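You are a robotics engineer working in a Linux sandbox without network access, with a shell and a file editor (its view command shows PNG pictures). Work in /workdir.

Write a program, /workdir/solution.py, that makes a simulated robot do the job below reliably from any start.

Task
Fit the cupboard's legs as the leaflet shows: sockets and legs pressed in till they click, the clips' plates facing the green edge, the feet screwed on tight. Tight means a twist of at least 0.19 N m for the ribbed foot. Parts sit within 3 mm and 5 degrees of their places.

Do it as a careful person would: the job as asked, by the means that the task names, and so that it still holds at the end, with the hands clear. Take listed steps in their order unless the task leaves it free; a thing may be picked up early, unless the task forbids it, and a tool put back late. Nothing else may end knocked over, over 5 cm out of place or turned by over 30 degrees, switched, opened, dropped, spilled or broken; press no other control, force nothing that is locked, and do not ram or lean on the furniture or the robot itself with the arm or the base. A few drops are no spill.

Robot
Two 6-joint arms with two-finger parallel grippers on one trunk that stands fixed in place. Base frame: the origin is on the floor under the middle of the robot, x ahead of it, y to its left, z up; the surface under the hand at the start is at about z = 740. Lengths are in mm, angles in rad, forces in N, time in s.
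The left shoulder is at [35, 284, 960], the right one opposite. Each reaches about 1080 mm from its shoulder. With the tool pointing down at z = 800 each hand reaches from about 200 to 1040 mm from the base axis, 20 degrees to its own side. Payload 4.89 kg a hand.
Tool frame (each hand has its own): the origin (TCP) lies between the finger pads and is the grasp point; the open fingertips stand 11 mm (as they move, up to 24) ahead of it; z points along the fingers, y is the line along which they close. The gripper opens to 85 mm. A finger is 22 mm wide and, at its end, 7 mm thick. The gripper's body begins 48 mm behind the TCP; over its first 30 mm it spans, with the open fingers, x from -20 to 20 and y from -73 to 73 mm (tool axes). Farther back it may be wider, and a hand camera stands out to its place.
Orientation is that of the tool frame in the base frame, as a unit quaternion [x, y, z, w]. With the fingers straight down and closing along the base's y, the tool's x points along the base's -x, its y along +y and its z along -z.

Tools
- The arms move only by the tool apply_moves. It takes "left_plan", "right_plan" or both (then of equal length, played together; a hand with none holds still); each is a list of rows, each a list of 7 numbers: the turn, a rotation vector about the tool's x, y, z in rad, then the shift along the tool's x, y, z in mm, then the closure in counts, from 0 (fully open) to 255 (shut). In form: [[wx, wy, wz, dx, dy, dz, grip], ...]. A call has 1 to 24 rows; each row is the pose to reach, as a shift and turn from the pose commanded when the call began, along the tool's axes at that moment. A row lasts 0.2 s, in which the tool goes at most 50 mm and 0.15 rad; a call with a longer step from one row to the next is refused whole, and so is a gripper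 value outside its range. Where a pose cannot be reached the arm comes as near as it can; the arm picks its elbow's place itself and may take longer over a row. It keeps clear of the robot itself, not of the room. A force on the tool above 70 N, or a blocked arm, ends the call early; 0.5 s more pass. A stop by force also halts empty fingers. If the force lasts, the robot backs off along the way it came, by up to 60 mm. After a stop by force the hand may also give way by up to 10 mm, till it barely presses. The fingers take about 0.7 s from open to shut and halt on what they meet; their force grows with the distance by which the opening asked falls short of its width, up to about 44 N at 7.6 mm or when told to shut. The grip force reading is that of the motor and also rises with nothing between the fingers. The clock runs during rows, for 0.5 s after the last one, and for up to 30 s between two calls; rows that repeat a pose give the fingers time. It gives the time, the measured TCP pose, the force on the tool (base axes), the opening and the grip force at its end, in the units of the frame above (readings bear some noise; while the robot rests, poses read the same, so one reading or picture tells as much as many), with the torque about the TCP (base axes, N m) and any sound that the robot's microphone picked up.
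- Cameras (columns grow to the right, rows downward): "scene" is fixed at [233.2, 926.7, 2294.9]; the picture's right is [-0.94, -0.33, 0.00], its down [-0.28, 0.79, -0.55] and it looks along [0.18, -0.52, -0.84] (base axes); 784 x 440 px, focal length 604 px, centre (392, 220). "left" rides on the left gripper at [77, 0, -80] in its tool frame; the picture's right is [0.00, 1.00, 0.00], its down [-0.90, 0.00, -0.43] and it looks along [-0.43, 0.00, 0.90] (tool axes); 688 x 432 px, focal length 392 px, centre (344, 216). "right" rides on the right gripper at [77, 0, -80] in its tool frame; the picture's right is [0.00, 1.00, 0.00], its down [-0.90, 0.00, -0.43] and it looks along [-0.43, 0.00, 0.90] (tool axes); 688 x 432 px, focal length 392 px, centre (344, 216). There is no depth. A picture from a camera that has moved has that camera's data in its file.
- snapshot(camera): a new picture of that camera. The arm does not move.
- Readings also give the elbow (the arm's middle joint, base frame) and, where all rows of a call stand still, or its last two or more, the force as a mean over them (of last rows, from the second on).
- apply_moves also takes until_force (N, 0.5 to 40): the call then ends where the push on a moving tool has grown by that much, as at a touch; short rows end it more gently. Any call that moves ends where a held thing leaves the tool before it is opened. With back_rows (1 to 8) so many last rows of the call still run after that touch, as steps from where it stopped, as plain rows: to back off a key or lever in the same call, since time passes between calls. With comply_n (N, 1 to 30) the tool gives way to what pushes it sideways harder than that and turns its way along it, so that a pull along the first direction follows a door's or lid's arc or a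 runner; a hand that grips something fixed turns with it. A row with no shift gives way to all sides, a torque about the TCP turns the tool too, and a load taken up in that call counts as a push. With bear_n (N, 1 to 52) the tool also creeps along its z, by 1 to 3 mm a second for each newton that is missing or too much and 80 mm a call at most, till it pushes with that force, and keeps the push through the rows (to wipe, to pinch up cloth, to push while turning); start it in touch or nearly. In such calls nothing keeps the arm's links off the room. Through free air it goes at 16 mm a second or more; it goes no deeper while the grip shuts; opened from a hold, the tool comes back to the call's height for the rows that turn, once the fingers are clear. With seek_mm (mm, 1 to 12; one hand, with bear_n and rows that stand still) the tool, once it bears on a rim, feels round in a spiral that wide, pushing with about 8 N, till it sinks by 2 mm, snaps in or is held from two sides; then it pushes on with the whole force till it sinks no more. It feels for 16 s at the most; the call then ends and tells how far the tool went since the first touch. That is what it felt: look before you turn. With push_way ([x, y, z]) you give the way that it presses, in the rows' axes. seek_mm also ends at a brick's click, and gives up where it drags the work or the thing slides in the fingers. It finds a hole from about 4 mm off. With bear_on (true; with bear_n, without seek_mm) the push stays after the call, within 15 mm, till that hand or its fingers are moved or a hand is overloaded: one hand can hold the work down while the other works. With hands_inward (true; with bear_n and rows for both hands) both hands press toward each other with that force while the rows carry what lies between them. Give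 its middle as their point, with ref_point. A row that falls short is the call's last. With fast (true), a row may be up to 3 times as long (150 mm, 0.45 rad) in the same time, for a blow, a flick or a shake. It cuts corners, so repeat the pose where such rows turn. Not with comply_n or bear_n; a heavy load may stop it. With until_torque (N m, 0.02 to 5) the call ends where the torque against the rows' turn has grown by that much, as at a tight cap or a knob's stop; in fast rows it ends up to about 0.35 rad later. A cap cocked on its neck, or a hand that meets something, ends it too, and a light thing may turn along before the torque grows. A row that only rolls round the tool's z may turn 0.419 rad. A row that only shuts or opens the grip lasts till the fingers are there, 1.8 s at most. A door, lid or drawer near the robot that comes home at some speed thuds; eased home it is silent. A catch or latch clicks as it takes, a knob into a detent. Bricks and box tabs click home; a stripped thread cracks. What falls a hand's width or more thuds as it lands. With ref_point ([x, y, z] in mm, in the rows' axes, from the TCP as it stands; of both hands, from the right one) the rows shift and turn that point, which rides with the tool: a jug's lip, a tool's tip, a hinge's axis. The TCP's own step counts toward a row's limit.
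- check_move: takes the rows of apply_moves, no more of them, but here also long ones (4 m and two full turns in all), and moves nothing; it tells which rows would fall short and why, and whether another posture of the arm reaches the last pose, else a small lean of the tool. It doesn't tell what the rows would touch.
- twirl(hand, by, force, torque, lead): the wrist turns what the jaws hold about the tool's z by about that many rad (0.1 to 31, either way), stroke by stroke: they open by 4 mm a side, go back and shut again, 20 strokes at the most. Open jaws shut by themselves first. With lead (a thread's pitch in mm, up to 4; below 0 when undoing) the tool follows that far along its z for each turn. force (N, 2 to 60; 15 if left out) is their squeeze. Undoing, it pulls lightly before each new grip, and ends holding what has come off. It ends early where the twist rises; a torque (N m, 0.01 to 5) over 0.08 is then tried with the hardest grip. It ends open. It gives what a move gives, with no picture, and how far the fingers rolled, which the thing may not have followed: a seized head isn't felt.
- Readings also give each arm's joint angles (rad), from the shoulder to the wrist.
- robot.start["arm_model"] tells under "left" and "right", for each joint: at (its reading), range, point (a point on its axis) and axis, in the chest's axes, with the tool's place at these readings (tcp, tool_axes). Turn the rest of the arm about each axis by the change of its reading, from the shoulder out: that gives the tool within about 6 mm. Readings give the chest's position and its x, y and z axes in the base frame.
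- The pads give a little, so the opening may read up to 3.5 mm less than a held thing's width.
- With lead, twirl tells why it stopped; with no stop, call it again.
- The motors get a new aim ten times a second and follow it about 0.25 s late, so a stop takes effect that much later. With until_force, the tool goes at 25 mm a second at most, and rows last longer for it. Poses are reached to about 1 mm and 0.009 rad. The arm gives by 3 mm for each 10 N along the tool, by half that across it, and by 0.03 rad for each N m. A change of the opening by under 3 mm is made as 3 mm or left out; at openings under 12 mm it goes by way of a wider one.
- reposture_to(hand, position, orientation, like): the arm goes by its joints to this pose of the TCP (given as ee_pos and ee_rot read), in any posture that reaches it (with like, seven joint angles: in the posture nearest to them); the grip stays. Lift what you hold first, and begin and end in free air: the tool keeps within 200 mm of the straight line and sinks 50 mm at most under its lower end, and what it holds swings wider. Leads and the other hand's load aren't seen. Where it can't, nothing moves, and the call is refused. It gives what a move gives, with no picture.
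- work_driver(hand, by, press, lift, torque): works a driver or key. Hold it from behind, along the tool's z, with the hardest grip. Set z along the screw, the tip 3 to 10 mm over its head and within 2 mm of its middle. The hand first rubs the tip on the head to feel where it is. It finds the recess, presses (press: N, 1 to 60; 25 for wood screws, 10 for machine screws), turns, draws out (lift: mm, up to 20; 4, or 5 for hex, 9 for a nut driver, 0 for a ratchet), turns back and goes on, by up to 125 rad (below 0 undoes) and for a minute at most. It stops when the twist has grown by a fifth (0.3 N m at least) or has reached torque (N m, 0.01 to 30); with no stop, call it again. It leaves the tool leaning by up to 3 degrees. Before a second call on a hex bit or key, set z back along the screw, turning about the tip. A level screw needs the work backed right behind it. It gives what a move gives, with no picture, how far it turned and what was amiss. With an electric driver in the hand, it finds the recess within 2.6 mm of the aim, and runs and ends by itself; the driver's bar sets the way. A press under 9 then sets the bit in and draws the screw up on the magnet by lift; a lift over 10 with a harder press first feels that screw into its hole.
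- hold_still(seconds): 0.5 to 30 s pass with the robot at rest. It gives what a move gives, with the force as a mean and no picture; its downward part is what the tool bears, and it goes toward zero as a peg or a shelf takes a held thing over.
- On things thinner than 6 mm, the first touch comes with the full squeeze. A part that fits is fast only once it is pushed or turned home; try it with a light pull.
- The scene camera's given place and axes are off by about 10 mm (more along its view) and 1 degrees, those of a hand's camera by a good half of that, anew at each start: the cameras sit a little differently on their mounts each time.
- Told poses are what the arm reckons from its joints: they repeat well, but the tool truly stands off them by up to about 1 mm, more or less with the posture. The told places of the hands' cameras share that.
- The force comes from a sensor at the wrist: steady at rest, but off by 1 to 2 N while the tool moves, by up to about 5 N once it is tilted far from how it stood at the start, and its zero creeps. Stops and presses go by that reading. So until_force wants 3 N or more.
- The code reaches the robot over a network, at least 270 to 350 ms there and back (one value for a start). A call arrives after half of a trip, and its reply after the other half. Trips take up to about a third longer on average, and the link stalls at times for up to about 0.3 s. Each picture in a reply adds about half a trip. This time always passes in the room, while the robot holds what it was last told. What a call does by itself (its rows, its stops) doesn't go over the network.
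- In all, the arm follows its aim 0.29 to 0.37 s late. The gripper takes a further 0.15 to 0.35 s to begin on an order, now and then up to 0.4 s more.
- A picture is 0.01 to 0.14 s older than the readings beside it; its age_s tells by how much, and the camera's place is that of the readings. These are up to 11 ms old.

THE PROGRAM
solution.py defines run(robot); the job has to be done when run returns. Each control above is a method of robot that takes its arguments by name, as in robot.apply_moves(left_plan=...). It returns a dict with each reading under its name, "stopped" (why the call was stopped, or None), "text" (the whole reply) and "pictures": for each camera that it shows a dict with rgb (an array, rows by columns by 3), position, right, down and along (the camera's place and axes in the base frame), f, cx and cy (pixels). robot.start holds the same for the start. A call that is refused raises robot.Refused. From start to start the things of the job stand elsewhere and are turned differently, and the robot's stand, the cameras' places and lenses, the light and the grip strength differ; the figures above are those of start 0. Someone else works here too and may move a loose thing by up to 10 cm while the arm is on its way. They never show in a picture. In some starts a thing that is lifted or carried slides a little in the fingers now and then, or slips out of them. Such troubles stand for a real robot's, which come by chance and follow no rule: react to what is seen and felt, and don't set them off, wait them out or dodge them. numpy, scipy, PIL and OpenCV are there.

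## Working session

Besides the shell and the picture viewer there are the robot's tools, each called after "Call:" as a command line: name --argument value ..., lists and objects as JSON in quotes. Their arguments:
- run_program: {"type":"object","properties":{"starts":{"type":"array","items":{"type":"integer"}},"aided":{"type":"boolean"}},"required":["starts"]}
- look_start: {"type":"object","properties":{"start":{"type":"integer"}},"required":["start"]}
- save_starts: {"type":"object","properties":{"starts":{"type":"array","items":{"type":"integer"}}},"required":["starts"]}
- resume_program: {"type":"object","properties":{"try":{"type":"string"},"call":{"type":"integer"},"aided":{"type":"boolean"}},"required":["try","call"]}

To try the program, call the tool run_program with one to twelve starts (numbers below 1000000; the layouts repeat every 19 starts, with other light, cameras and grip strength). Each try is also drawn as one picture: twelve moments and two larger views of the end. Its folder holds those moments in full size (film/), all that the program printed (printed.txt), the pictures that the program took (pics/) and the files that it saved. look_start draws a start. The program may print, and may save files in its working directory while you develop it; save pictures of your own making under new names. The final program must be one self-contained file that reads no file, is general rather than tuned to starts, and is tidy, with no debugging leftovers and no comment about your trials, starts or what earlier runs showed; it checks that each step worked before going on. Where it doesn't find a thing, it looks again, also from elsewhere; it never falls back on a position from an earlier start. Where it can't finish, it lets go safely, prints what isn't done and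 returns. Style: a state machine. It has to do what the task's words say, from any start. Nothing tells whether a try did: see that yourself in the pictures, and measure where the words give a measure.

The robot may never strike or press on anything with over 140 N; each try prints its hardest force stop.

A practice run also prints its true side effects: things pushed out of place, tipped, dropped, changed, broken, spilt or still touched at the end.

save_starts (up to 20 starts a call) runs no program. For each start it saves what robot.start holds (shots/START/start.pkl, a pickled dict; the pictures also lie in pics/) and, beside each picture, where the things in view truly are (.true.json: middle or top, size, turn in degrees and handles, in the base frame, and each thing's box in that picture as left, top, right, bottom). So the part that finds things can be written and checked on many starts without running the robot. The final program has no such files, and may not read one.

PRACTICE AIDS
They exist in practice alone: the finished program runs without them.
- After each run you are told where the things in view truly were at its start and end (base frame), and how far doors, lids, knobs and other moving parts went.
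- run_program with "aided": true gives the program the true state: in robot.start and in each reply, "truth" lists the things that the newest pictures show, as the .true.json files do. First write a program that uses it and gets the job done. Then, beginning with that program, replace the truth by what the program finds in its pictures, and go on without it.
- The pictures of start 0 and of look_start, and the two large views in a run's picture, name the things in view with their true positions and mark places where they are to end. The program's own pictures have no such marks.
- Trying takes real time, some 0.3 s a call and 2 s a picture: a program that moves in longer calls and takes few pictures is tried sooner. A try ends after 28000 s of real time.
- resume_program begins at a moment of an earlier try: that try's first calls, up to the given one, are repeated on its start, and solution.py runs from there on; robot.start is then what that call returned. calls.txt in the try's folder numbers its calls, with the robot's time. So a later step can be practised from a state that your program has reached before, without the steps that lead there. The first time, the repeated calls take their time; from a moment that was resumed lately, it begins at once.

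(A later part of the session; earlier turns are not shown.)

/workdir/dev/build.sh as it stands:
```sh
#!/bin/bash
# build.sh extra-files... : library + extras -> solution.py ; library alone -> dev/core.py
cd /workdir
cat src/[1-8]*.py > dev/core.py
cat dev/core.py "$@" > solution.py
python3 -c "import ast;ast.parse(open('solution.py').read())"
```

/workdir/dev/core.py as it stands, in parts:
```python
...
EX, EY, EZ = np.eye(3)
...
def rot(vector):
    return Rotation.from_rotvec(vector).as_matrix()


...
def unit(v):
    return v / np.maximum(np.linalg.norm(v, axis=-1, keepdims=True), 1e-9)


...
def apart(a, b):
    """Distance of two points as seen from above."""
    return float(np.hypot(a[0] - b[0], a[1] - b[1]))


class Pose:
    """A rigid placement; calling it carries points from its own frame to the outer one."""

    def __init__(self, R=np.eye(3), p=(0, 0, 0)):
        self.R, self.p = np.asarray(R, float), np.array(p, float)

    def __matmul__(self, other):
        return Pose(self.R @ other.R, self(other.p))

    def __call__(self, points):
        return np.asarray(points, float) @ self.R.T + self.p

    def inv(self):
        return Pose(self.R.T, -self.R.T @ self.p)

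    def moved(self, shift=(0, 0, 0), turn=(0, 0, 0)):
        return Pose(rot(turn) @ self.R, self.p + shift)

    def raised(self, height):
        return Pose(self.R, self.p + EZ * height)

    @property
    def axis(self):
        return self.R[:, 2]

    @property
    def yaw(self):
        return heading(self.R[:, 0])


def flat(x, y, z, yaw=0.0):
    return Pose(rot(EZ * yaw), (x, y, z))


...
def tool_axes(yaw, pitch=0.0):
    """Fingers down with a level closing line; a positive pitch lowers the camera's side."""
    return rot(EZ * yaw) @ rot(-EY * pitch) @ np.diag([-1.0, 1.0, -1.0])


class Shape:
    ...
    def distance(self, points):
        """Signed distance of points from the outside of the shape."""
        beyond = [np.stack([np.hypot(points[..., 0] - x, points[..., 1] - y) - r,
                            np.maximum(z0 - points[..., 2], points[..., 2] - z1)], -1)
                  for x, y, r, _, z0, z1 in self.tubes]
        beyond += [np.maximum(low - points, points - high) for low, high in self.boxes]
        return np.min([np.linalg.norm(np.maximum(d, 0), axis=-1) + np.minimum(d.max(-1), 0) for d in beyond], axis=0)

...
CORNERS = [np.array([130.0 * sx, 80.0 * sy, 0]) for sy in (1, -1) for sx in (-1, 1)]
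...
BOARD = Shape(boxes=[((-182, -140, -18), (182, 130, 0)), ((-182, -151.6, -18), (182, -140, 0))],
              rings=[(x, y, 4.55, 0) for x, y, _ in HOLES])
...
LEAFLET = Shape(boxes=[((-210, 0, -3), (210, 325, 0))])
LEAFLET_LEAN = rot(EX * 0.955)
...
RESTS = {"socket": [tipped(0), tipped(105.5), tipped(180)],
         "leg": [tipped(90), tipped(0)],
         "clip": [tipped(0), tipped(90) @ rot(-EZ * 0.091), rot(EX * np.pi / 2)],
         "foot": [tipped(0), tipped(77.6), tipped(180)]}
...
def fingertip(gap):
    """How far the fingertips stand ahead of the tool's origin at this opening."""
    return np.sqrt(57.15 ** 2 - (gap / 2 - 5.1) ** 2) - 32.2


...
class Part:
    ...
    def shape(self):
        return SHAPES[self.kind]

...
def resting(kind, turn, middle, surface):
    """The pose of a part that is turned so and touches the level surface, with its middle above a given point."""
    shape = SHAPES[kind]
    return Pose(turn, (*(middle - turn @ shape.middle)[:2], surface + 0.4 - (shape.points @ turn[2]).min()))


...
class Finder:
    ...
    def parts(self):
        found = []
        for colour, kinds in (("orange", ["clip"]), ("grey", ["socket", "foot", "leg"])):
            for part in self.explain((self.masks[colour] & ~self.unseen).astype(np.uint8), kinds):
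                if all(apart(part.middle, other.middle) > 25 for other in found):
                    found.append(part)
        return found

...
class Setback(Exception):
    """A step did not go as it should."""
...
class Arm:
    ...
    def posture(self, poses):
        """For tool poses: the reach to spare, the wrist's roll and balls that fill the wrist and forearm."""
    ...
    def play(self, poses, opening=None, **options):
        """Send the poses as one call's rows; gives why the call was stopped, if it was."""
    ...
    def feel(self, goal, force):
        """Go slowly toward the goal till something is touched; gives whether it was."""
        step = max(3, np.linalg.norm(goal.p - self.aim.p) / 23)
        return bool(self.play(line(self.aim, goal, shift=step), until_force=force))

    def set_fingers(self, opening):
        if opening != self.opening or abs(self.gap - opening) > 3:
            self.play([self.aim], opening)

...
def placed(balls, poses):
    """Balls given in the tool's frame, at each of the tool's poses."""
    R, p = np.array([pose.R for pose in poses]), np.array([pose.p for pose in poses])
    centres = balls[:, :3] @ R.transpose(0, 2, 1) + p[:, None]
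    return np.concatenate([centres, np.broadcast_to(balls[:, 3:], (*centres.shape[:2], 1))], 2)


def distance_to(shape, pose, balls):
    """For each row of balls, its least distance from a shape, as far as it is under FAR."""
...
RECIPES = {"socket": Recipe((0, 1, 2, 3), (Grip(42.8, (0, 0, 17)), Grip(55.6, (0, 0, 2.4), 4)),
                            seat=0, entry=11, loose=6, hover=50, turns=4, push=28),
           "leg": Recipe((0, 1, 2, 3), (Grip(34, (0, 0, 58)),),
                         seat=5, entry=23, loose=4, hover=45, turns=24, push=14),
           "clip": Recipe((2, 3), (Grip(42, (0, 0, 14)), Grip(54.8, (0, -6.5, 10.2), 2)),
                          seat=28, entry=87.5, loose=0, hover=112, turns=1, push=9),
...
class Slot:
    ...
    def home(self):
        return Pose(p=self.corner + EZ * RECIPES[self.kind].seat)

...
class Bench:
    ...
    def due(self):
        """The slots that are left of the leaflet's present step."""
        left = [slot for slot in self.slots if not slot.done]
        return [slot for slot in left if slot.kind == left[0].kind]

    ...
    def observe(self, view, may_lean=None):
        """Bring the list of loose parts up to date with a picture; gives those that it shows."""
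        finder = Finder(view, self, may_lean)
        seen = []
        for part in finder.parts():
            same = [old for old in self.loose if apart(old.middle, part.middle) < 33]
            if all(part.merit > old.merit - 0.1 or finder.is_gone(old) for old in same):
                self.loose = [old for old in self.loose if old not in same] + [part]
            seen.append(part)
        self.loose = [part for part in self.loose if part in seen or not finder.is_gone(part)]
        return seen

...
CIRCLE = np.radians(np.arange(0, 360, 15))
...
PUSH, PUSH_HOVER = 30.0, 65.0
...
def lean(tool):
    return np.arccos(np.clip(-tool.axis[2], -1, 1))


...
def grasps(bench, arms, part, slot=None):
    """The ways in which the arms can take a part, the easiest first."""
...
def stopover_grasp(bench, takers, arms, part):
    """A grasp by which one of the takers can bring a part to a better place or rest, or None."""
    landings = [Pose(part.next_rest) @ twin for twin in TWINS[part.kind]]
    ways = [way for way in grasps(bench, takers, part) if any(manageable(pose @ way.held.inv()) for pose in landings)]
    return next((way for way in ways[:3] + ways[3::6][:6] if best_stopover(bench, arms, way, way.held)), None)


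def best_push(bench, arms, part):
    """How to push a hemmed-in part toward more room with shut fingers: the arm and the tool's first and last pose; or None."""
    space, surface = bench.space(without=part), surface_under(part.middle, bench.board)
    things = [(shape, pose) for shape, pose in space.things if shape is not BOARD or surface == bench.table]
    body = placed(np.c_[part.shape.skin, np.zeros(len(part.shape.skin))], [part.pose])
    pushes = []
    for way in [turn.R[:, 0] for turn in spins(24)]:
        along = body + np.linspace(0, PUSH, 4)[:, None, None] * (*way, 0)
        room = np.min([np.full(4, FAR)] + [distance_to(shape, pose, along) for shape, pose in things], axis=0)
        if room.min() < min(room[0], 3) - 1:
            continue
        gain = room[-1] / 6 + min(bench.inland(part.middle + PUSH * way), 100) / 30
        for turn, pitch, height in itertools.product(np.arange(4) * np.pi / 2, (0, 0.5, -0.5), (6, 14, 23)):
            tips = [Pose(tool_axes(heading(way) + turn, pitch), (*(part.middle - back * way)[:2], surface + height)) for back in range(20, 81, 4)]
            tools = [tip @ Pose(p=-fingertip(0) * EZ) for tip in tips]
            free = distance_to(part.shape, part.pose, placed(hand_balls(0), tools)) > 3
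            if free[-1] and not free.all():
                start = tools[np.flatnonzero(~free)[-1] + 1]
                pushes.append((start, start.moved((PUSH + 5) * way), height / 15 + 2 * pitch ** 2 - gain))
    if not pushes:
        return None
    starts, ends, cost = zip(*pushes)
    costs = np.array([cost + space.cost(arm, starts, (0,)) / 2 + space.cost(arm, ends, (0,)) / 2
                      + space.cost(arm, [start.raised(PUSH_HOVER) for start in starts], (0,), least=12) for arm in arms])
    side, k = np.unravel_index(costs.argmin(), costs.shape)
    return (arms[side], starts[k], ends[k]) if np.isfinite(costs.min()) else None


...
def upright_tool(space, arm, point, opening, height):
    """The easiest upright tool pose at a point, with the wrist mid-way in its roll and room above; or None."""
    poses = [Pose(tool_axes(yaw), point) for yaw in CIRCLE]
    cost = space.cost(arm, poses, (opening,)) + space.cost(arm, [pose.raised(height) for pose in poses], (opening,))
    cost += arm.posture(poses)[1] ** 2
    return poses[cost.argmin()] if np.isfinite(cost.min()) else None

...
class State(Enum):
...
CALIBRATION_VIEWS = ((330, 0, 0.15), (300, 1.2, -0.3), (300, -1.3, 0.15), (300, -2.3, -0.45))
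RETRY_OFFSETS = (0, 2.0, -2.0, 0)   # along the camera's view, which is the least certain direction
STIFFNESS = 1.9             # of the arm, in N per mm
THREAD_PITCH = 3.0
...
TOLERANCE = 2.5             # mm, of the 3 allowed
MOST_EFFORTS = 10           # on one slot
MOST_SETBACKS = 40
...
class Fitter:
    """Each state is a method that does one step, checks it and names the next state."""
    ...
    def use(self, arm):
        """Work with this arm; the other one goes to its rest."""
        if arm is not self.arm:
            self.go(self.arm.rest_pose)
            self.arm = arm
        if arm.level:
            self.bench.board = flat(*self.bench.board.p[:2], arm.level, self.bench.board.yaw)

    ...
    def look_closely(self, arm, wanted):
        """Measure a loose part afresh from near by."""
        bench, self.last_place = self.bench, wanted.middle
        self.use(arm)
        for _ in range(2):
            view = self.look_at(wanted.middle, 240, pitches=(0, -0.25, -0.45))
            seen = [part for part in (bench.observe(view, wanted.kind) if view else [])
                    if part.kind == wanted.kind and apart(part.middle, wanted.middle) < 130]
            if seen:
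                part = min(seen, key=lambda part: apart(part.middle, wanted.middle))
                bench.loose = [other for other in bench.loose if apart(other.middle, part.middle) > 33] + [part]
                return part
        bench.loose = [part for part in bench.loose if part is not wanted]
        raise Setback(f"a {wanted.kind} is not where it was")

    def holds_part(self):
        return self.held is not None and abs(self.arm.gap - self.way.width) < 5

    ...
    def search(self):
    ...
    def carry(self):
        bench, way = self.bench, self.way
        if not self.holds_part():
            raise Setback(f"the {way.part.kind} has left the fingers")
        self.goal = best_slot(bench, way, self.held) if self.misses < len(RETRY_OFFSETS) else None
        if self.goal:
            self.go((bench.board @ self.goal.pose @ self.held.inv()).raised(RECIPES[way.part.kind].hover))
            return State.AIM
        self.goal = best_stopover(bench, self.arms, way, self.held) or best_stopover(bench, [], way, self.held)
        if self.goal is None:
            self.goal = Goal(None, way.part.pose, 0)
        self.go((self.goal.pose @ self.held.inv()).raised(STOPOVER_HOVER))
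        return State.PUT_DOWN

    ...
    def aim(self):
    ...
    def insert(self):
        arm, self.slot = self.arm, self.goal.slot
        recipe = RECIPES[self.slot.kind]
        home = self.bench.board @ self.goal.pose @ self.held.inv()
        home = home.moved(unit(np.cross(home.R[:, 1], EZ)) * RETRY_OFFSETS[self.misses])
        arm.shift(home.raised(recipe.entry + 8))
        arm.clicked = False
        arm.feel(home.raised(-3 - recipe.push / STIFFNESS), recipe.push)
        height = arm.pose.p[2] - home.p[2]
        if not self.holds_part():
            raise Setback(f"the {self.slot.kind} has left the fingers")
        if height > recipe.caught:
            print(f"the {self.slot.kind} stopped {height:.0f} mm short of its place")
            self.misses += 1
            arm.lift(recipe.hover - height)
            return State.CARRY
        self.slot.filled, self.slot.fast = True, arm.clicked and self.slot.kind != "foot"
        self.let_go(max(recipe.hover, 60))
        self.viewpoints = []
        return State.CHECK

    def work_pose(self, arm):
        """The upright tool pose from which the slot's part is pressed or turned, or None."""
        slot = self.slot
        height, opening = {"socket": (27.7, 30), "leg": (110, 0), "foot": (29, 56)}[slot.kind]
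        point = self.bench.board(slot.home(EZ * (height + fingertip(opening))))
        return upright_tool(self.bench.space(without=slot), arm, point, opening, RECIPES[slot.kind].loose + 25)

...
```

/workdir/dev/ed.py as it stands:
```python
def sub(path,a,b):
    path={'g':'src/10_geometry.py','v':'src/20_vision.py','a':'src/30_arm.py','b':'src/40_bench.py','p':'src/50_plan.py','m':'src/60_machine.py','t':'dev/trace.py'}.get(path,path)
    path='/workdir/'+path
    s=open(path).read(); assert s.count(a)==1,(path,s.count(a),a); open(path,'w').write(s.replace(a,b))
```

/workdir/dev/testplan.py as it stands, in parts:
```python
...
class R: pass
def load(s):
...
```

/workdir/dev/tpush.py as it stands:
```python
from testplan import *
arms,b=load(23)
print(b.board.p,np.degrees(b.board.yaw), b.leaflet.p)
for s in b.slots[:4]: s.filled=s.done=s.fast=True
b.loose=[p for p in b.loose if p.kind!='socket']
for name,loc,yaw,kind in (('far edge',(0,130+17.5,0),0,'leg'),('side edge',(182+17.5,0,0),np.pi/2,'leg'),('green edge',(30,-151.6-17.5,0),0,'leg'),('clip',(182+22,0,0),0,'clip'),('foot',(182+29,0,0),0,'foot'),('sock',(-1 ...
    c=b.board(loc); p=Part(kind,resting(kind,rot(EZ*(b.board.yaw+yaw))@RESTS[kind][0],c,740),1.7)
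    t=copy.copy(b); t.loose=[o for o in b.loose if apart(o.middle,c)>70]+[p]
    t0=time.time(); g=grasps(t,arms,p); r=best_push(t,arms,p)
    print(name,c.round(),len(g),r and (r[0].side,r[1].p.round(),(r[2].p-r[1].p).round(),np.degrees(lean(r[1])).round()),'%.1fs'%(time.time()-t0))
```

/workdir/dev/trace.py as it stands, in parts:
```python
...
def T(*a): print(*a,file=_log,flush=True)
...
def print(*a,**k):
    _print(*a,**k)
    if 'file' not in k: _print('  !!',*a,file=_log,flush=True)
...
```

Call:
resume_program --try "022_start26" --call 260 --aided true

```text
start 26: the program ran to its end; ended at 749 s after 4 calls; force stops 0; side effects: unit clip1 is still touched; picture: runs/025_start26/film.png
truly, at the start (base frame, mm): cupboard base middle [643.0, -41.0, 749.0], turned -89.0 degrees; orange plinth clip middle [824.0, 214.0, 750.0], turned -7.0 degrees; orange plinth clip middle [811.0, -322.0, 750.0], turned -64.0 degrees; leg socket middle [580.0, 198.0, 759.0], turned -108.0 degrees; grey leg middle [650.0, 346.0, 757.0], turned 124.0 degrees; ribbed foot middle [438.0, 19.0, 763.0], turned -91.0 degrees; leg socket middle [498.0, -310.0, 759.0], turned 75.0 degrees; grey leg middle [674.0, -504.0, 757.0], turned -128.0 degrees; ribbed foot middle [592.0, -291.0, 763.0], turned -104.0 degrees; leg socket middle [532.0, 292.0, 759.0], turned 147.0 degrees; grey leg middle [838.0, 81.0, 757.0], turned -84.0 degrees; ribbed foot middle [430.0, 135.0, 763.0], turned -72.0 degrees; leg socket middle [565.0, -399.0, 759.0], turned -12.0 degrees; grey leg middle [850.0, -458.0, 757.0], turned 89.0 degrees; ribbed foot middle [696.0, -343.0, 763.0], turned -119.0 degrees
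truly, at the end (base frame, mm): cupboard base middle [640.0, -42.0, 749.0], turned -89.0 degrees; orange plinth clip middle [563.0, 86.0, 796.0], turned -86.0 degrees; orange plinth clip middle [567.0, -173.0, 796.0], turned -92.0 degrees; leg socket middle [569.0, 87.0, 766.0], turned -89.0 degrees; grey leg middle [569.0, 87.0, 818.0], turned 167.0 degrees; ribbed foot middle [438.0, 19.0, 763.0], turned -91.0 degrees; leg socket middle [732.0, -171.0, 766.0], turned 91.0 degrees; grey leg middle [572.0, -173.0, 818.0], turned -163.0 degrees; ribbed foot middle [592.0, -291.0, 763.0], turned -104.0 degrees; leg socket middle [729.0, 89.0, 766.0], turned 91.0 degrees; grey leg middle [729.0, 89.0, 818.0], turned -149.0 degrees; ribbed foot middle [430.0, 135.0, 763.0], turned -72.0 degrees; leg socket middle [572.0, -173.0, 767.0], turned 1.0 degrees; grey leg middle [732.0, -171.0, 818.0], turned -164.0 degrees; ribbed foot middle [696.0, -343.0, 763.0], turned -119.0 degrees
start 727.0 [563.7, -176.0, 811.0] [-4.5, 0.1, -0.8] 40.7 stopped in row 24 (right hand): the force on the tool changed by as much as was asked; the commanded pose now lies on the row's line, as far along as the tool got
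['time_s: 744.6', 'the right tool went since the first touch: [-1.2, 0.5, -0.3]']
[562.5, -175.6, 810.7] [-7.3, 1.2, 4.8]
[562.5, -175.6, 810.7] [-7.3, 0.9, 4.9]
```

```bash
cd /workdir; cat > solution.py <<'E'
import numpy as np
from scipy.spatial.transform import Rotation
def run(robot):
    side='right'
    def pose(r): return Rotation.from_quat(r[side+'_ee_rot']).as_matrix(),np.array(r[side+'_ee_pos'])
    def mv(d,n,**k):
        return robot.apply_moves(right_plan=[[0,0,0,*(R.T@np.array(d,float)*(i+1)/n).tolist(),255] for i in range(n)],**k)
    def tr(r): return [(t['name'][-4:],t['centre'],t['yaw'],t['tilt']) for t in r['truth'] if 'base' in t['name'] or 'clip' in t['name'] and t['centre'][1]<0]
    r=robot.start; R,p0=pose(r); print(p0)
    for off,mm in (((1.5,0),3),((0,1.7),3),((-1.7,0),3),((0,-1.7),2),((1.4,1.4),2),((-1.4,-1.4),4)):
        r=mv((0,0,p0[2]+70-pose(r)[1][2]),4); r=mv((*(p0[:2]+off-pose(r)[1][:2]),0),1)
        r=mv((0,0,-76),20,until_force=9); h=pose(r)[1]-p0; t=r['time_s']; print(off,mm,'stop',h.round(1))
        if h[2]>10:
            r=robot.apply_moves(right_plan=[[0,0,0,0,0,0,255]]*2,bear_n=9,seek_mm=mm,push_way=(R.T@(0,0,-1)).tolist())
            print('   ',round(r['time_s']-t,1),(pose(r)[1]-p0).round(1),r[side+'_ft_force'],r['stopped'] and r['stopped'][28:90])
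        print('   ',tr(robot.snapshot(camera=side)))
E
```

```text
(no output)
```

Call:
resume_program --try "022_start26" --call 260 --aided true

```text
start 26: the program ran to its end; ended at 835 s after 30 calls; force stops 0; side effects: unit clip1 is still touched; picture: runs/026_start26/film.png
truly, at the start (base frame, mm): cupboard base middle [643.0, -41.0, 749.0], turned -89.0 degrees; orange plinth clip middle [824.0, 214.0, 750.0], turned -7.0 degrees; orange plinth clip middle [811.0, -322.0, 750.0], turned -64.0 degrees; leg socket middle [580.0, 198.0, 759.0], turned -108.0 degrees; grey leg middle [650.0, 346.0, 757.0], turned 124.0 degrees; ribbed foot middle [438.0, 19.0, 763.0], turned -91.0 degrees; leg socket middle [498.0, -310.0, 759.0], turned 75.0 degrees; grey leg middle [674.0, -504.0, 757.0], turned -128.0 degrees; ribbed foot middle [592.0, -291.0, 763.0], turned -104.0 degrees; leg socket middle [532.0, 292.0, 759.0], turned 147.0 degrees; grey leg middle [838.0, 81.0, 757.0], turned -84.0 degrees; ribbed foot middle [430.0, 135.0, 763.0], turned -72.0 degrees; leg socket middle [565.0, -399.0, 759.0], turned -12.0 degrees; grey leg middle [850.0, -458.0, 757.0], turned 89.0 degrees; ribbed foot middle [696.0, -343.0, 763.0], turned -119.0 degrees
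truly, at the end (base frame, mm): cupboard base middle [642.0, -44.0, 749.0], turned -89.0 degrees; orange plinth clip middle [564.0, 84.0, 796.0], turned -85.0 degrees; orange plinth clip middle [569.0, -175.0, 797.0], turned -91.0 degrees; leg socket middle [570.0, 84.0, 766.0], turned -89.0 degrees; grey leg middle [570.0, 84.0, 818.0], turned 168.0 degrees; ribbed foot middle [438.0, 19.0, 763.0], turned -91.0 degrees; leg socket middle [735.0, -172.0, 766.0], turned 91.0 degrees; grey leg middle [575.0, -176.0, 818.0], turned -162.0 degrees; ribbed foot middle [592.0, -291.0, 763.0], turned -104.0 degrees; leg socket middle [730.0, 88.0, 766.0], turned 91.0 degrees; grey leg middle [730.0, 88.0, 818.0], turned -149.0 degrees; ribbed foot middle [430.0, 135.0, 763.0], turned -72.0 degrees; leg socket middle [575.0, -176.0, 767.0], turned 1.0 degrees; grey leg middle [735.0, -172.0, 818.0], turned -164.0 degrees; ribbed foot middle [696.0, -343.0, 763.0], turned -119.0 degrees
[ 563.7 -176.   811. ]
(1.5, 0) 3 stop [ 1.9  0.2 57.1]
    7.9 [0.3 0.2 0. ] [-3.6, 0.1, -1.3] ): it sank and bears again, or is held from two sides; the com
    [('base', [641.0, -42.0, 749.0], -89.0, 0), ('clip', [568.0, -173.0, 796.0], -92.0, 0)]
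(0, 1.7) 3 stop [ 0.4  2.2 56.6]
    6.2 [ 0.   1.  -0.1] [-3.2, -0.9, -2.0] ): it sank and bears again, or is held from two sides; the com
    [('base', [641.0, -42.0, 749.0], -89.0, 0), ('clip', [568.0, -172.0, 796.0], -92.0, 0)]
(-1.7, 0) 3 stop [-1.3  0.2 55. ]
    23.4 [-3.5 -2.8 -0.3] [-2.3, 2.5, 4.5] None
    [('base', [638.0, -45.0, 749.0], -89.0, 0), ('clip', [564.0, -176.0, 796.0], -92.0, 0)]
(0, -1.7) 2 stop [-0.3 -1.5 56.8]
    9.1 [-3.  -2.4 -0.6] [-4.3, -0.6, -0.9] ): it sank and bears again, or is held from two sides; the com
    [('base', [638.0, -46.0, 749.0], -89.0, 0), ('clip', [565.0, -176.0, 796.0], -93.0, 0)]
(1.4, 1.4) 2 stop [ 0.9  0.5 57.1]
    12.8 [-0.6 -2.4 -0.1] [-3.5, -0.5, -1.4] ): it sank and bears again, or is held from two sides; the com
    [('base', [641.0, -44.0, 749.0], -89.0, 0), ('clip', [568.0, -175.0, 797.0], -91.0, 4)]
(-1.4, -1.4) 4 stop [-1.  -1.7 57.3]
    13.4 [ 0.7 -2.6 -0.6] [-3.8, -0.9, -0.7] ): it sank and bears again, or is held from two sides; the com
    [('base', [642.0, -44.0, 749.0], -89.0, 0), ('clip', [569.0, -176.0, 797.0], -91.0, 2)]
```

```bash
cd /workdir; t=runs/023_start29/trace.txt; awk '/DROP leg \[166/{f=1} /GIVE UP/{f=0} f' $t | grep -v "look \|^     \[" | cut -c1-210 | head -44; echo; t=runs/023_start27/trace.txt; awk '/\[982s/{f=1} /\[1300s|DROP clip/{f=0} f' $t | grep -E "PUSH|saw|apply_moves|GRASP|!!" | cut -c1-170 | head -40
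```

```text
   ## DROP leg [166.  -66.   62.3] step 4 13
       apply_moves [ 559.7 -187.8  833.2] F [ 0.9 -1.4  0.4] tw 0.06 gap 0.0 ['heard: thud']
  !! carry: sabotage
[917s #292] RECOVER right
[921s #294] SEARCH right
       saw [] cpu 13 | truth []
[924s #297] CHOOSE right
[924s #297] PUSH right
       saw [('leg', 90, [777.0, 476.0, 758.0], 1.69)] cpu 0 | truth [([777.0, 477.0, 757.0], 90, 738.0)]
       apply_moves [846.7 457.7 780.6] F [-0.6 -0.4  0. ] tw -0.01 gap 0.0 []
       apply_moves [813.  466.6 780.3] F [-0.2 -0.2 -0.3] tw -0.01 gap 0.0 []
[963s #305] SEARCH left
       saw [('leg', 90, [746.0, 484.0, 758.0], 1.41)] cpu 11 | truth [([748.0, 485.0, 757.0], 90, 737.0)]
       saw [('leg', 90, [748.0, 484.0, 758.0], 1.74)] cpu 27 | truth [([748.0, 485.0, 757.0], 90, 737.0)]
       saw [('leg', 90, [751.0, 485.0, 758.0], 1.29)] cpu 9 | truth [([748.0, 485.0, 757.0], 90, 737.0)]
       saw [('leg', 90, [751.0, 484.0, 758.0], 1.6)] cpu 1 | truth [([748.0, 485.0, 757.0], 90, 737.0)]
[1032s #315] CHOOSE left
     leg tilt 90 [748.4 484.2 758.3] left lean 0 open 54 cost 0.9 cpu 0.4
[1032s #315] APPROACH left
       saw [('leg', 90, [751.0, 485.0, 758.0], 1.48)] cpu 5 | truth [([748.0, 485.0, 757.0], 90, 737.0)]
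[1037s #317] GRASP left
       apply_moves [754.3 484.1 771.9] F [-1.1 -0.4 -0.1] tw 0.0 gap 53.8 []
[1058s #321] CARRY left
[1065s #323] PUT_DOWN left
       apply_moves [686.4 -24.8 790. ] F [-0.8 -0.3 -0.1] tw -0.02 gap 33.1 []
[1073s #326] CHOOSE left
     leg tilt 90 [682.9 -22.4 776.3] right lean 40 open 54 cost 3.4 cpu 0.3
[1073s #326] APPROACH left
       saw [('leg', 90, [682.0, -22.0, 775.0], 1.51)] cpu 4 | truth [([709.0, 108.0, 818.0], 0, 763.0), ([708.0, -152.0, 818.0], 0, 763.0), ([681.0, -21.0, 775.0], 90, 755.0)]
[1084s #329] GRASP right
       apply_moves [692.6 -28.  785.8] F [ 0.1 -0.6 -1.3] tw -0.11 gap 54.2 []
[1100s #333] CARRY right
[1104s #334] AIM right
       held leg shift [-0.7 -0.3 -1.3] turn [ 0.3 -0.  -0. ] score 0.86 firm (0.79) [547.6 107.9 863.7]  | truth grey leg [548.0, 108.0, 862.0] yaw -72.0 tilt 0
       board True [1.5 0.5 0. ] 0.01
[1104s #335] INSERT right
       apply_moves [539.4 103.9 831.4] F [-0.6 -1.2  2.6] tw 0.37 gap 33.1 ['heard: snap']
[1113s #339] CHECK right
       board True [-0.4 -0.1  0. ] 0.06
       slot leg [-130.  -80.] [ 0.5 -0.4  0.9] yaw -0.0 ax [ -0.   -0.4 100. ]  | truth grey leg [549.0, 109.0, 818.0] yaw -72.0 tilt 0
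[1118s #342] CHOOSE right
[1118s #342] SURVEY right
[1176s #360] CHOOSE left
     leg tilt 90 [522.1 667.2 758.3] left lean 40 open 54 cost 5.1 cpu 0.1

[982s #304] PUSH left
       saw [('leg', 90, [813.0, 254.0, 758.0], 1.6), ('leg', 92, [848.0, 210.0, 760.0], 1.42)] cpu 9 | truth [([813.0, 255.0, 757.0], 90, 737.0), ([823.0, 129.0, 818.0], 
       apply_moves [743.6 235.5 779.9] F [ 0.1 -0.6  0.1] tw 0.0 gap 0.0 []
       apply_moves [777.1 244.5 779.8] F [-0.5  0.   0.2] tw -0.01 gap 0.0 []
       saw [('leg', 90, [849.0, 209.0, 758.0], 1.63), ('leg', 90, [842.0, 263.0, 758.0], 1.59)] cpu 3 | truth [([842.0, 264.0, 757.0], 90, 737.0), ([823.0, 129.0, 818.0],
[1016s #314] PUSH left
       saw [('leg', 90, [850.0, 209.0, 758.0], 1.55), ('leg', 90, [842.0, 263.0, 758.0], 1.53)] cpu 6 | truth [([842.0, 264.0, 757.0], 90, 737.0), ([823.0, 129.0, 818.0],
       apply_moves [778.  209.2 780.3] F [0.5 0.4 0.4] tw -0.01 gap 0.0 []
       apply_moves [813.4 209.7 780.2] F [-0.5 -0.4 -0.4] tw -0.02 gap 0.0 []
       saw [('leg', 90, [880.0, 208.0, 758.0], 1.17), ('leg', 90, [842.0, 263.0, 758.0], 1.29)] cpu 9 | truth [([842.0, 264.0, 757.0], 90, 737.0), ([823.0, 129.0, 818.0],
       saw [('leg', 90, [842.0, 263.0, 758.0], 1.47), ('leg', 90, [882.0, 214.0, 758.0], 1.54)] cpu 6 | truth [([842.0, 264.0, 757.0], 90, 737.0), ([823.0, 129.0, 818.0],
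[1068s #327] GRASP left
       apply_moves [884.  213.8 771.1] F [ 0.3 -1.1  0.5] tw 0.0 gap 42.9 []
       apply_moves [689.6  -2.2 789.4] F [0.5 0.2 0.8] tw 0.0 gap 33.3 []
       saw [('leg', 90, [687.0, -1.0, 775.0], 1.51)] cpu 4 | truth [([823.0, 129.0, 818.0], 0, 763.0), ([687.0, -1.0, 775.0], 90, 751.0), ([822.0, -130.0, 818.0], 0, 763.
[1116s #339] GRASP right
       apply_moves [698.7  -8.1 785.5] F [-0.4 -1.4  0.7] tw -0.14 gap 54.5 []
       apply_moves [653.7 123.7 832.9] F [0.  3.1 1.3] tw -0.3 gap 33.3 []
       apply_moves [663.8 129.7 898.4] F [0.2 0.2 0.5] tw -0.01 gap 0.0 []
       apply_moves [663.8 129.8 898.3] F [-0.3 -0.5  8.8] tw -0.01 gap 0.0 []
       apply_moves [663.7 129.8 898.2] F [-0.4 -0.5 17.3] tw -0.01 gap 0.0 []
       apply_moves [664.1 130.2 898.1] F [-1.5 -0.7 26.5] tw -0.01 gap 0.0 []
       apply_moves [663.9 130.5 897.9] F [-2.5 -1.3 35.6] tw -0.01 gap 0.0 []
       apply_moves [663.7 130.5 896.8] F [-3.9 -2.4 40.1] tw -0.01 gap 0.0 ['heard: snap']
[1175s #364] PUSH right
       saw [('leg', 90, [842.0, 263.0, 758.0], 1.67)] cpu 1 | truth [([842.0, 264.0, 757.0], 90, 737.0), ([823.0, 130.0, 818.0], 0, 763.0)]
       apply_moves [862.3 298.2 778.7] F [0.6 0.2 0.4] tw 0.0 gap 0.0 []
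       apply_moves [844.4 268.  778.8] F [1.3 1.  0.2] tw -0.01 gap 0.0 []
       saw [('leg', 90, [834.0, 240.0, 758.0], 1.59)] cpu 2 | truth [([835.0, 240.0, 757.0], 90, 737.0), ([823.0, 130.0, 818.0], 0, 763.0)]
       saw [('leg', 90, [835.0, 240.0, 758.0], 1.55)] cpu 4 | truth [([835.0, 240.0, 757.0], 90, 737.0), ([823.0, 130.0, 818.0], 0, 763.0)]
[1218s #379] GRASP left
       apply_moves [840.7 240.3 770.7] F [ 0.6 -1.6 -0.3] tw -0.06 gap 54.1 []
       apply_moves [691.8  -2.6 788.7] F [-0.4 -1.4  1.1] tw -0.04 gap 33.3 []
       saw [('leg', 90, [687.0, 0.0, 775.0], 1.42)] cpu 8 | truth [([687.0, 1.0, 775.0], 90, 755.0), ([823.0, 130.0, 818.0], 0, 763.0), ([663.0, 130.0, 818.0], 0, 763.0),
[1265s #391] GRASP right
       apply_moves [696.8  -5.6 785.8] F [-0.5 -1.   1. ] tw -0.09 gap 54.5 []
       apply_moves [ 651.  -133.5  829.7] F [-2.7  1.8 -1.7] tw -0.36 gap 33.3 ['heard: snap']
       saw [('clip', 0, [708.0, -279.0, 750.0], 1.81)] cpu 1 | truth [([708.0, -278.0, 750.0], 0, 740.0)]
[1306s #406] GRASP right
       apply_moves [ 715.9 -262.9  767.7] F [-1.2 -1.3  0.3] tw 0.04 gap 62.0 []
```

```bash
cd /workdir; t=runs/023_start29/trace.txt; awk '/\[1176s/{f=1} /GIVE UP/{f=0} f' $t | grep -v "^     \[" | cut -c1-230 | head -24; grep -n "DROP leg" -A7 $t | grep -E "DROP|saw" | cut -c1-200; grep -E "^     \[\(" $t | head -1 | cut -c1-900
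```

```text
[1176s #360] CHOOSE left
     leg tilt 90 [522.1 667.2 758.3] left lean 40 open 54 cost 5.1 cpu 0.1
[1176s #360] APPROACH left
       look 73 miss [ 0.5 -1.   0.2]
       saw [] cpu 19 | truth []
       look 74 miss [-0.1  0.   0.3]
       saw [('leg', 89, [493.0, 664.0, 771.0], 1.37)] cpu 28 | truth []
[1235s #364] GRASP left
       apply_moves [481.4 663.6 781.5] F [ 0.1 -1.5 -0.7] tw 0.16 gap 53.8 []
  !! grasp: the fingers did not close on the leg
[1280s #369] RECOVER left
[1282s #371] SEARCH left
       look 75 miss [-0.5 -0.3  0.1]
       saw [] cpu 16 | truth []
[1286s #374] CHOOSE left
     leg tilt 89 [492.5 664.4 770.8] left lean 40 open 54 cost 4.9 cpu 0.2
[1286s #374] APPROACH left
       look 76 miss [-0.1  0.4  0.1]
       saw [] cpu 10 | truth []
       look 77 miss [-0.5 -0.1  0.7]
       saw [] cpu 23 | truth []
  !! approach: a leg is not where it was
[1325s #379] RECOVER left
[1350s #380] SEARCH left
170:   ## DROP leg [-178.7   55.   102.3] step 14 20
175-       saw [] cpu 1 | truth []
177-       saw [] cpu 5 | truth []
227:   ## DROP leg [225.4 -26.9  62.3] step 15 33
232-       saw [('leg', 90, [507.0, -338.0, 757.0], 1.53), ('leg', 90, [570.0, -246.0, 758.0], 1.45)] cpu 14 | truth [([506.0, -338.0, 757.0], 90, 740.0), ([569.0, -246.0, 757.0], 90, 735.0)]
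283:   ## DROP leg [166.  -66.   62.3] step 4 13
289-       saw [] cpu 13 | truth []
     [('leg', 90, [632.0, 262.0], 1.73), ('clip', 0, [542.0, 350.0], 1.68), ('leg', 90, [744.0, 456.0], 1.65), ('socket', 0, [777.0, 303.0], 1.73), ('foot', 0, [536.0, 261.0], 1.81), ('foot', 0, [620.0, -267.0], 1.71), ('socket', 0, [617.0, -401.0], 1.7), ('leg', 90, [506.0, -338.0], 1.67), ('foot', 0, [738.0, -432.0], 1.83), ('leg', 90, [890.0, -329.0], 1.66), ('clip', 0, [780.0, -271.0], 1.73), ('foot', 0, [954.0, 259.0], 1.79), ('socket', 0, [816.0, 125.0], 1.74), ('socket', 0, [504.0, -251.0], 1.74)] [629.6 -21.3 758.2] yaw -90.2 ax [  0.   0. 100.] [899.6 -44.  740.2] yaw -80.9 ax [-80.6 -12.8  57.8]
```

View /workdir/runs/023_start29/film.png

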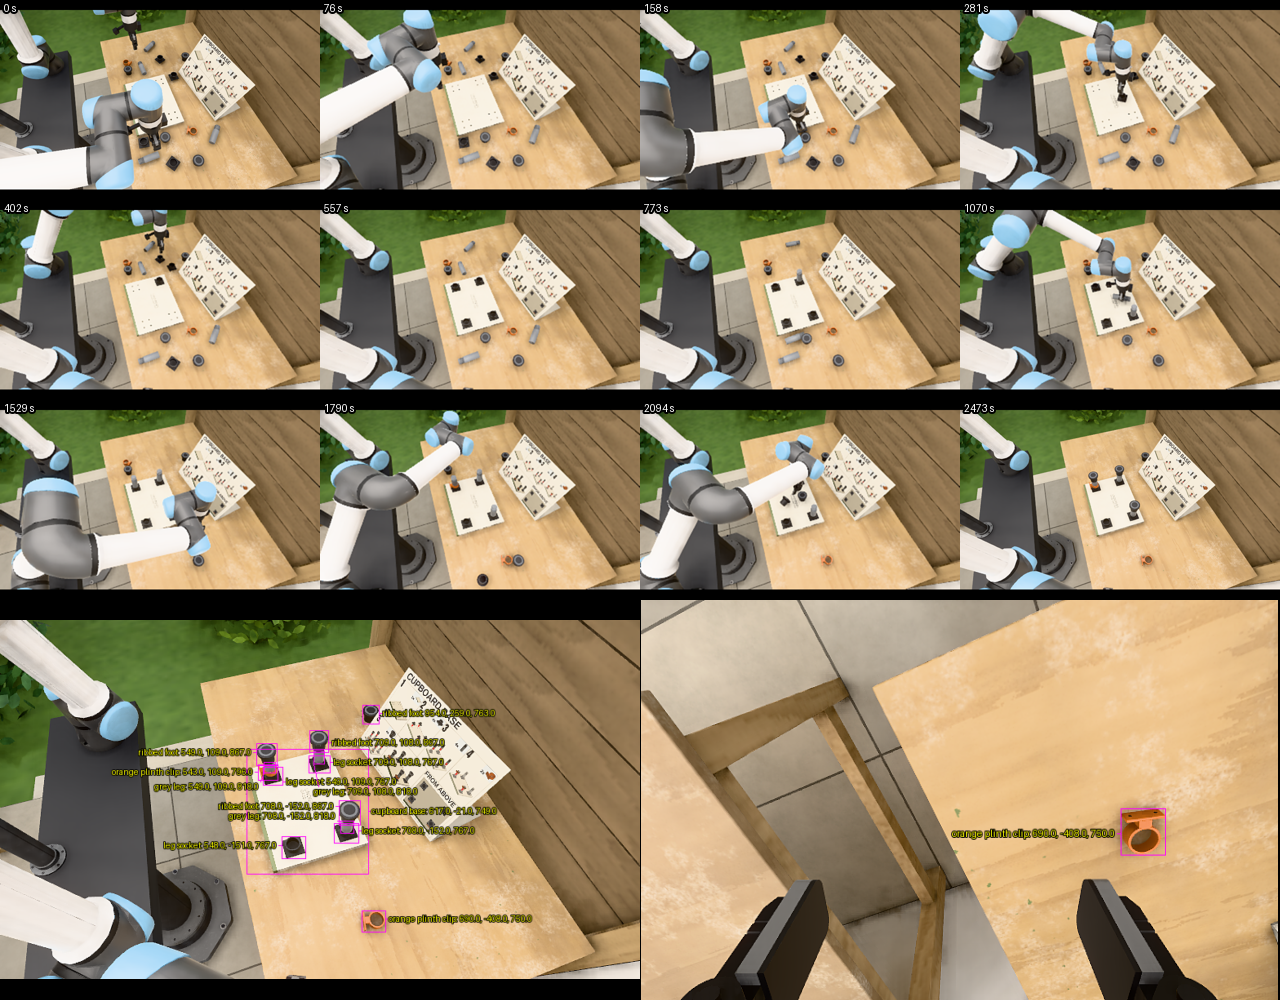

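```bash
cd /workdir; t=runs/023_start29/trace.txt; sed -n '290p' $t | cut -c1-700; cd dev; cat > tpush2.py <<'E'
from testplan import *
import views
V=views.load('023_start28')
t=open('/workdir/runs/023_start28/trace.txt').read()
i=t.index('[1017s'); print(t[i:i+1200].split('\n')[3][-150:])
arms,b=load(9); b.board=V[70].board
import re
m=re.search(r'\[([^\[\]]*)\] yaw (\S+) ax \[[^\]]*\] *$',t[i:i+1400].split('\n')[3]); p=list(map(float,m[1].split())); b.leaflet=flat(*p,np.radians(float(m[2])))@Pose(LEAFLET_LEAN)
for k,s in enumerate(b.slots[:8]): s.filled=s.done=s.fast=not(k>3 and np.allclose(s.corner,CORNERS[2]))
b.loose=[p for p in b.loose if p.kind in('foot','clip')]
for dy in (-2,0,2):
  part=Part('leg',resting('leg',rot(EZ*(b.leaflet.yaw+np.radians(dy)))@RESTS['leg'][0],np.array([968.5,22.5,757]),740),1.7)
  b.loose.append(part)
  body=placed(np.c_[part.shape.skin,np.zeros(len(part.shape.skin))],[part.pose])
  r=best_push(b,arms,part); print('gap to leaflet',distance_to(LEAFLET,b.leaflet,body),len(grasps(b,arms,part)),r and (r[0].side,r[1].p.round(),(r[2].p-r[1].p).round(),np.degrees(lean(r[1])).round()))
  b.loose.pop()
E
python3 tpush2.py
```

```text
     [('leg', 90, [744.0, 456.0], 1.65), ('foot', 0, [738.0, -432.0], 1.83), ('foot', 0, [954.0, 259.0], 1.79), ('clip', 0, [780.0, -271.0], 1.8), ('clip', 0, [542.0, 350.0], 1.75), ('foot', 0, [535.0, 261.0], 1.84), ('leg', 90, [777.0, 476.0], 1.7), ('foot', 0, [626.0, -285.0], 1.77)] [627.9 -22.  758.2] yaw -90.5 ax [  0.   0. 100.] [899.6 -44.  740.2] yaw -80.9 ax [-80.6 -12.8  57.8]
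0], 1.81), ('leg', 90, [968.0, 22.0], 1.69)] [ 742.6 -101.4  758. ] yaw -90.0 ax [  0.   0. 100.] [989.7 -42.  740. ] yaw -85.1 ax [-81.3  -6.9  57.8]
gap to leaflet [4.28] 4 ('left', array([976.,  95., 786.]), array([ -9., -34.,   0.]), np.float64(29.0))
gap to leaflet [5.84] 4 ('left', array([976.,  95., 786.]), array([ -9., -34.,   0.]), np.float64(29.0))
gap to leaflet [5.13] 4 ('left', array([976.,  95., 786.]), array([ -9., -34.,   0.]), np.float64(29.0))
```

```bash
cd /workdir/dev; cp -r ../src ../tmp/src_bak2; python3 - <<'E'
from ed import sub
sub('g','''    @property
    def merit(self):
        return self.score + 0.2 * self.detail
''','''    @property
    def merit(self):
        return self.score + 0.2 * self.detail

    def overlaps(self, other):
        """Whether the two take up the same room, so that only one of them can be real."""
        return (apart(self.middle, other.middle) < 33
                or self.shape.distance((self.pose.inv() @ other.pose)(other.shape.skin)).min() < -8)
''')
sub('b','same = [old for old in self.loose if apart(old.middle, part.middle) < 33]','same = [old for old in self.loose if old.overlaps(part)]')
sub('m','bench.loose = [other for other in bench.loose if apart(other.middle, part.middle) > 33] + [part]','bench.loose = [other for other in bench.loose if not other.overlaps(part)] + [part]')
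sub('p','(0, 0.5, -0.5), (6, 14, 23)):','(0, 0.5, -0.5), (6, 14, 23, 29)):')
sub('a','''    def set_fingers(self, opening):''','''    def seek(self, force):
        """Feel in a small spiral for the opening that a held part has just missed, and push it in."""
        self.play([self.aim] * 2, bear_n=force, seek_mm=4, push_way=(self.aim.R.T @ -EZ).tolist())
        self.aim = self.pose

    def set_fingers(self, opening):''')
sub('m','''RETRY_OFFSETS = (0, 2.0, -2.0, 0)   # along the camera's view, which is the least certain direction
''','')
sub('m','''MOST_EFFORTS = 10 ''','''MOST_MISSES = 3             # of a slot, before the part is taken afresh
MOST_EFFORTS = 10 ''')
sub('m','if self.misses < len(RETRY_OFFSETS) else None','if self.misses < MOST_MISSES else None')
sub('m','''        home = home.moved(unit(np.cross(home.R[:, 1], EZ)) * RETRY_OFFSETS[self.misses])
''','')
sub('m','''        height = arm.pose.p[2] - home.p[2]
        if not self.holds_part():''','''        if self.holds_part() and arm.pose.p[2] - home.p[2] > recipe.caught:
            arm.seek(recipe.push)
        height = arm.pose.p[2] - home.p[2]
        if not self.holds_part():''')
E
cd ..; bash dev/build.sh dev/trace.py; cd dev; python3 tpush2.py | tail -3; python3 tpush.py | tail -6
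```

```text
gap to leaflet [4.28] 4 ('left', array([975.,  91., 792.]), array([ -9., -34.,   0.]), np.float64(29.0))
gap to leaflet [5.84] 4 ('left', array([984.,  73., 792.]), array([-18., -30.,   0.]), np.float64(29.0))
gap to leaflet [5.13] 4 ('left', array([986.,  56., 792.]), array([-25., -25.,   0.]), np.float64(29.0))
far edge [839.   0. 758.] 0 ('left', array([811.,  16., 794.]), array([ 30., -18.,   0.]), np.float64(0.0)) 0.5s
side edge [ 692. -200.  758.] 0 ('right', array([ 676., -172.,  794.]), array([ 18., -30.,   0.]), np.float64(0.0)) 0.7s
green edge [522. -30. 758.] 0 ('left', array([550., -30., 788.]), array([-35.,   0.,   0.]), np.float64(0.0)) 0.8s
clip [ 692. -204.  758.] 0 ('right', array([ 685., -181.,  788.]), array([  9., -34.,   0.]), np.float64(0.0)) 0.7s
foot [ 692. -211.  758.] 672 ('right', array([ 680., -168.,  794.]), array([  9., -34.,   0.]), np.float64(0.0)) 0.9s
sock [692. 211. 758.] 515 ('left', array([692., 171., 788.]), array([ 0., 35.,  0.]), np.float64(0.0)) 1.0s
```

```bash
cd /workdir/dev; python3 - <<'E'
from ed import sub
sub('p','height / 15 + 2 * pitch ** 2 - gain','(height / 15) ** 2 + 2 * pitch ** 2 - gain')
sub('m','''MOST_SETBACKS = 40
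MOST_SURVEYS = 4
''','''MOST_SURVEYS = 4            # for one part
MOST_SETBACKS = 40
MOST_STEPS = 600
''')
sub('m','''        state = State.CALIBRATE
        while state is not State.FINISH and self.setbacks < MOST_SETBACKS:
            try:
''','''        state, steps = State.CALIBRATE, 0
        while state is not State.FINISH and steps < MOST_STEPS and self.setbacks < MOST_SETBACKS:
            steps += 1
            try:
''')
sub('m','''        self.setbacks += self.way is None
''','')
sub('m','''        self.bench.loose.append(Part(self.way.part.kind, goal.pose, 2.0))
        self.setbacks += 1
''','''        self.bench.loose.append(Part(self.way.part.kind, goal.pose, 2.0))
''')
sub('m','''        part = max((part for part in bench.loose if part.kind == bench.due()[0].kind), key=lambda part: part.score)
        plan = best_push(bench, self.arms, part)
''','''        parts = [part for part in bench.loose if part.kind == bench.due()[0].kind]
        part = parts[0]
        plan = best_push(bench, self.arms, part)
''')
sub('m','''        parts = [part for part in bench.loose if part.kind == bench.due()[0].kind]
        part = parts[0]
''','''        part = bench.wanted()[0]
''')
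sub('m','''        if plan is None:
            return State.CHOOSE
        arm, start, end = plan''','''        if plan is None or stopover_grasp(bench, self.arms, self.arms, part):
            return State.CHOOSE
        arm, start, end = plan''')
sub('m','''        parts = [part for part in bench.loose if part.kind == due[0].kind]
''','''        parts = bench.wanted()
''')
sub('m','''            if sum(part.kind == kind for part in bench.loose) >= sum(not slot.filled for slot in bench.due()):''','''            if len(bench.wanted()) >= sum(not slot.filled for slot in bench.due()):''')
sub('b','''    def standing(self, slot):''','''    def wanted(self):
        """The loose parts for that step, the one longest out of sight first."""
        return [part for part in self.loose if part.kind == self.due()[0].kind]

    def standing(self, slot):''')
# the work pose moves to the planning section
sub('m','''    def work_pose(self, arm):
        """The upright tool pose from which the slot's part is pressed or turned, or None."""
        slot = self.slot
        height, opening = {"socket": (27.7, 30), "leg": (110, 0), "foot": (29, 56)}[slot.kind]
        point = self.bench.board(slot.home(EZ * (height + fingertip(opening))))
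        return upright_tool(self.bench.space(without=slot), arm, point, opening, RECIPES[slot.kind].loose + 25)

''','')
sub('p','''def upright_tool(space, arm, point, opening, height):
    """The easiest upright tool pose at a point, with the wrist mid-way in its roll and room above; or None."""
    poses = [Pose(tool_axes(yaw), point) for yaw in CIRCLE]
    cost = space.cost(arm, poses, (opening,)) + space.cost(arm, [pose.raised(height) for pose in poses], (opening,))
    cost += arm.posture(poses)[1] ** 2
''','''def work_pose(bench, arm, slot):
    """The upright tool pose from which a slot's part is pressed or turned, with the wrist mid-way in its roll; or None."""
    height, opening = WORK_FINGERS[slot.kind]
    point = bench.board(slot.home(EZ * (height + fingertip(opening))))
    poses = [Pose(tool_axes(yaw), point) for yaw in CIRCLE]
    space, cost = bench.space(without=slot), arm.posture(poses)[1] ** 2
    for lift in (0, RECIPES[slot.kind].loose + 25):
        cost += space.cost(arm, [pose.raised(lift) for pose in poses], (opening,))
''')
sub('p','''PUSH, PUSH_HOVER = 30.0, 65.0
''','''PUSH, PUSH_HOVER = 30.0, 65.0

# To press or turn a part in its slot: the fingertips' height on it, and their opening.
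WORK_FINGERS = {"socket": (27.7, 30), "leg": (110, 0), "foot": (29, 56)}
''')
sub('m','''        elif not slot.fast:
            able = [arm for arm in self.arms if self.work_pose(arm)]
            if not able:
                raise Setback(f"no arm can get over the {slot.kind}")
            self.use(self.arm if self.arm in able else able[0])
''','''        elif not work_pose(bench, self.arm, slot) and work_pose(bench, self.other_arm, slot):
            self.use(self.other_arm)
''')
sub('m','''                self.use(self.arms[self.arm is self.arms[0]])
''','''                self.use(self.other_arm)
''')
sub('m','''        for arm in sorted(self.arms, key=lambda arm: arm is not self.arm):
''','''        for arm in (self.arm, self.other_arm):
''')
sub('m','''    @property
    def load(self):
''','''    @property
    def other_arm(self):
        return next(arm for arm in self.arms if arm is not self.arm)

    @property
    def load(self):
''')
sub('m','''    def holds_part(self):
''','''    def over_slot(self):
        """The tool pose from which this arm presses or turns the part in the present slot."""
        pose = work_pose(self.bench, self.arm, self.slot)
        if pose is None:
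            raise Setback(f"the {self.arm.side} arm can't get over the {self.slot.kind}")
        return pose

    def holds_part(self):
''')
sub('m','home = self.work_pose(arm)','home = self.over_slot()')
sub('m','arm.set_fingers(30 if slot.kind == "socket" else 0)','arm.set_fingers(WORK_FINGERS[slot.kind][1])')
sub('m','tool = self.work_pose(self.arm).raised(self.seen.p[2])','tool = self.over_slot().raised(self.seen.p[2])')
sub('m','''                self.arm.feel(self.arm.aim.raised(-80), 4)
''','''                height = self.arm.aim(self.load)[:, 2].min() - self.bench.table
                self.arm.feel(self.arm.aim.raised(-height - 8), 4)
''')
E
cat > sabotage2.py <<'E'

# ---- development: aim badly and lose the board on purpose
import random
_bad={}
_insert=Fitter.insert
def insert(self):
    k=self.way.part.kind; n=_bad.get(k,0)
    if not _bad: random.seed(int(self.bench.board.p[0]*1000))
    if self.misses==0 and n<(3 if k!='foot' else 2):
        _bad[k]=n+1; a=random.uniform(0,6.28); r={'socket':random.uniform(1.5,3.5),'leg':random.uniform(2,3.5),'clip':random.uniform(1.5,3.5),'foot':random.uniform(3,5)}[k]
        self.goal.pose=self.goal.pose.moved((r*np.cos(a),r*np.sin(a),0)); T('   ## OFFSET',k,round(r,1))
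    return _insert(self)
Fitter.insert=insert
_check=Fitter.check; _lost=set()
def check(self):
    s=self.slot; b=self.bench
    if s.kind not in _lost and len(b.due())==(2 if s.kind!='clip' else 1) and random.random()<0.7:
        _lost.add(s.kind); a=random.uniform(0,6.28); r=random.uniform(20,45)
        b.board=b.board.moved((r*np.cos(a),r*np.sin(a),0),EZ*random.uniform(-.1,.1)); T('   ## BOARD OFF',s.kind,round(r))
    return _check(self)
Fitter.check=check
E
cd ..; bash dev/build.sh dev/trace.py dev/sabotage2.py; python3 -m pyflakes dev/core.py 2>&1 | head; cd dev; python3 testplan.py 18 3; python3 tpush.py | tail -6 | cut -c1-120
```

```text
python3.13: No module named pyflakes
18 11s sL0/0.3 sL14/0.4 sL14/0.4 sR0/0.9 lR40/2.9 lL45/2.8 STAGE leg lR45/3.2 STAGE leg lL42/5.0 cL40/7.2 cR40/8.1 fR0/-0.5 fR14/-0.4 fL0/-0.1 FAIL foot [1005. -241.  763.] 0 none
3 11s sL0/0.1 sL0/0.1 sL0/0.2 sR0/0.5 lR40/3.1 lR40/3.5 lL45/3.3 STAGE leg lL45/3.5 cL40/5.4 cL40/5.4 fL0/-0.8 fL0/-0.6 fR0/-0.7 fR0/-0.3
far edge [839.   0. 758.] 0 ('left', array([808.,  18., 788.]), array([ 30., -18.,   0.]), np.float64(0.0)) 0.5s
side edge [ 692. -200.  758.] 0 ('right', array([ 674., -168.,  788.]), array([ 18., -30.,   0.]), np.float64(0.0)) 0.8s
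green edge [522. -30. 758.] 0 ('left', array([550., -30., 788.]), array([-35.,   0.,   0.]), np.float64(0.0)) 0.7s
clip [ 692. -204.  758.] 0 ('right', array([ 685., -181.,  788.]), array([  9., -34.,   0.]), np.float64(0.0)) 0.7s
foot [ 692. -211.  758.] 672 ('right', array([ 680., -168.,  788.]), array([  9., -34.,   0.]), np.float64(0.0)) 0.9s
sock [692. 211. 758.] 515 ('left', array([692., 171., 788.]), array([ 0., 35.,  0.]), np.float64(0.0)) 1.1s
```

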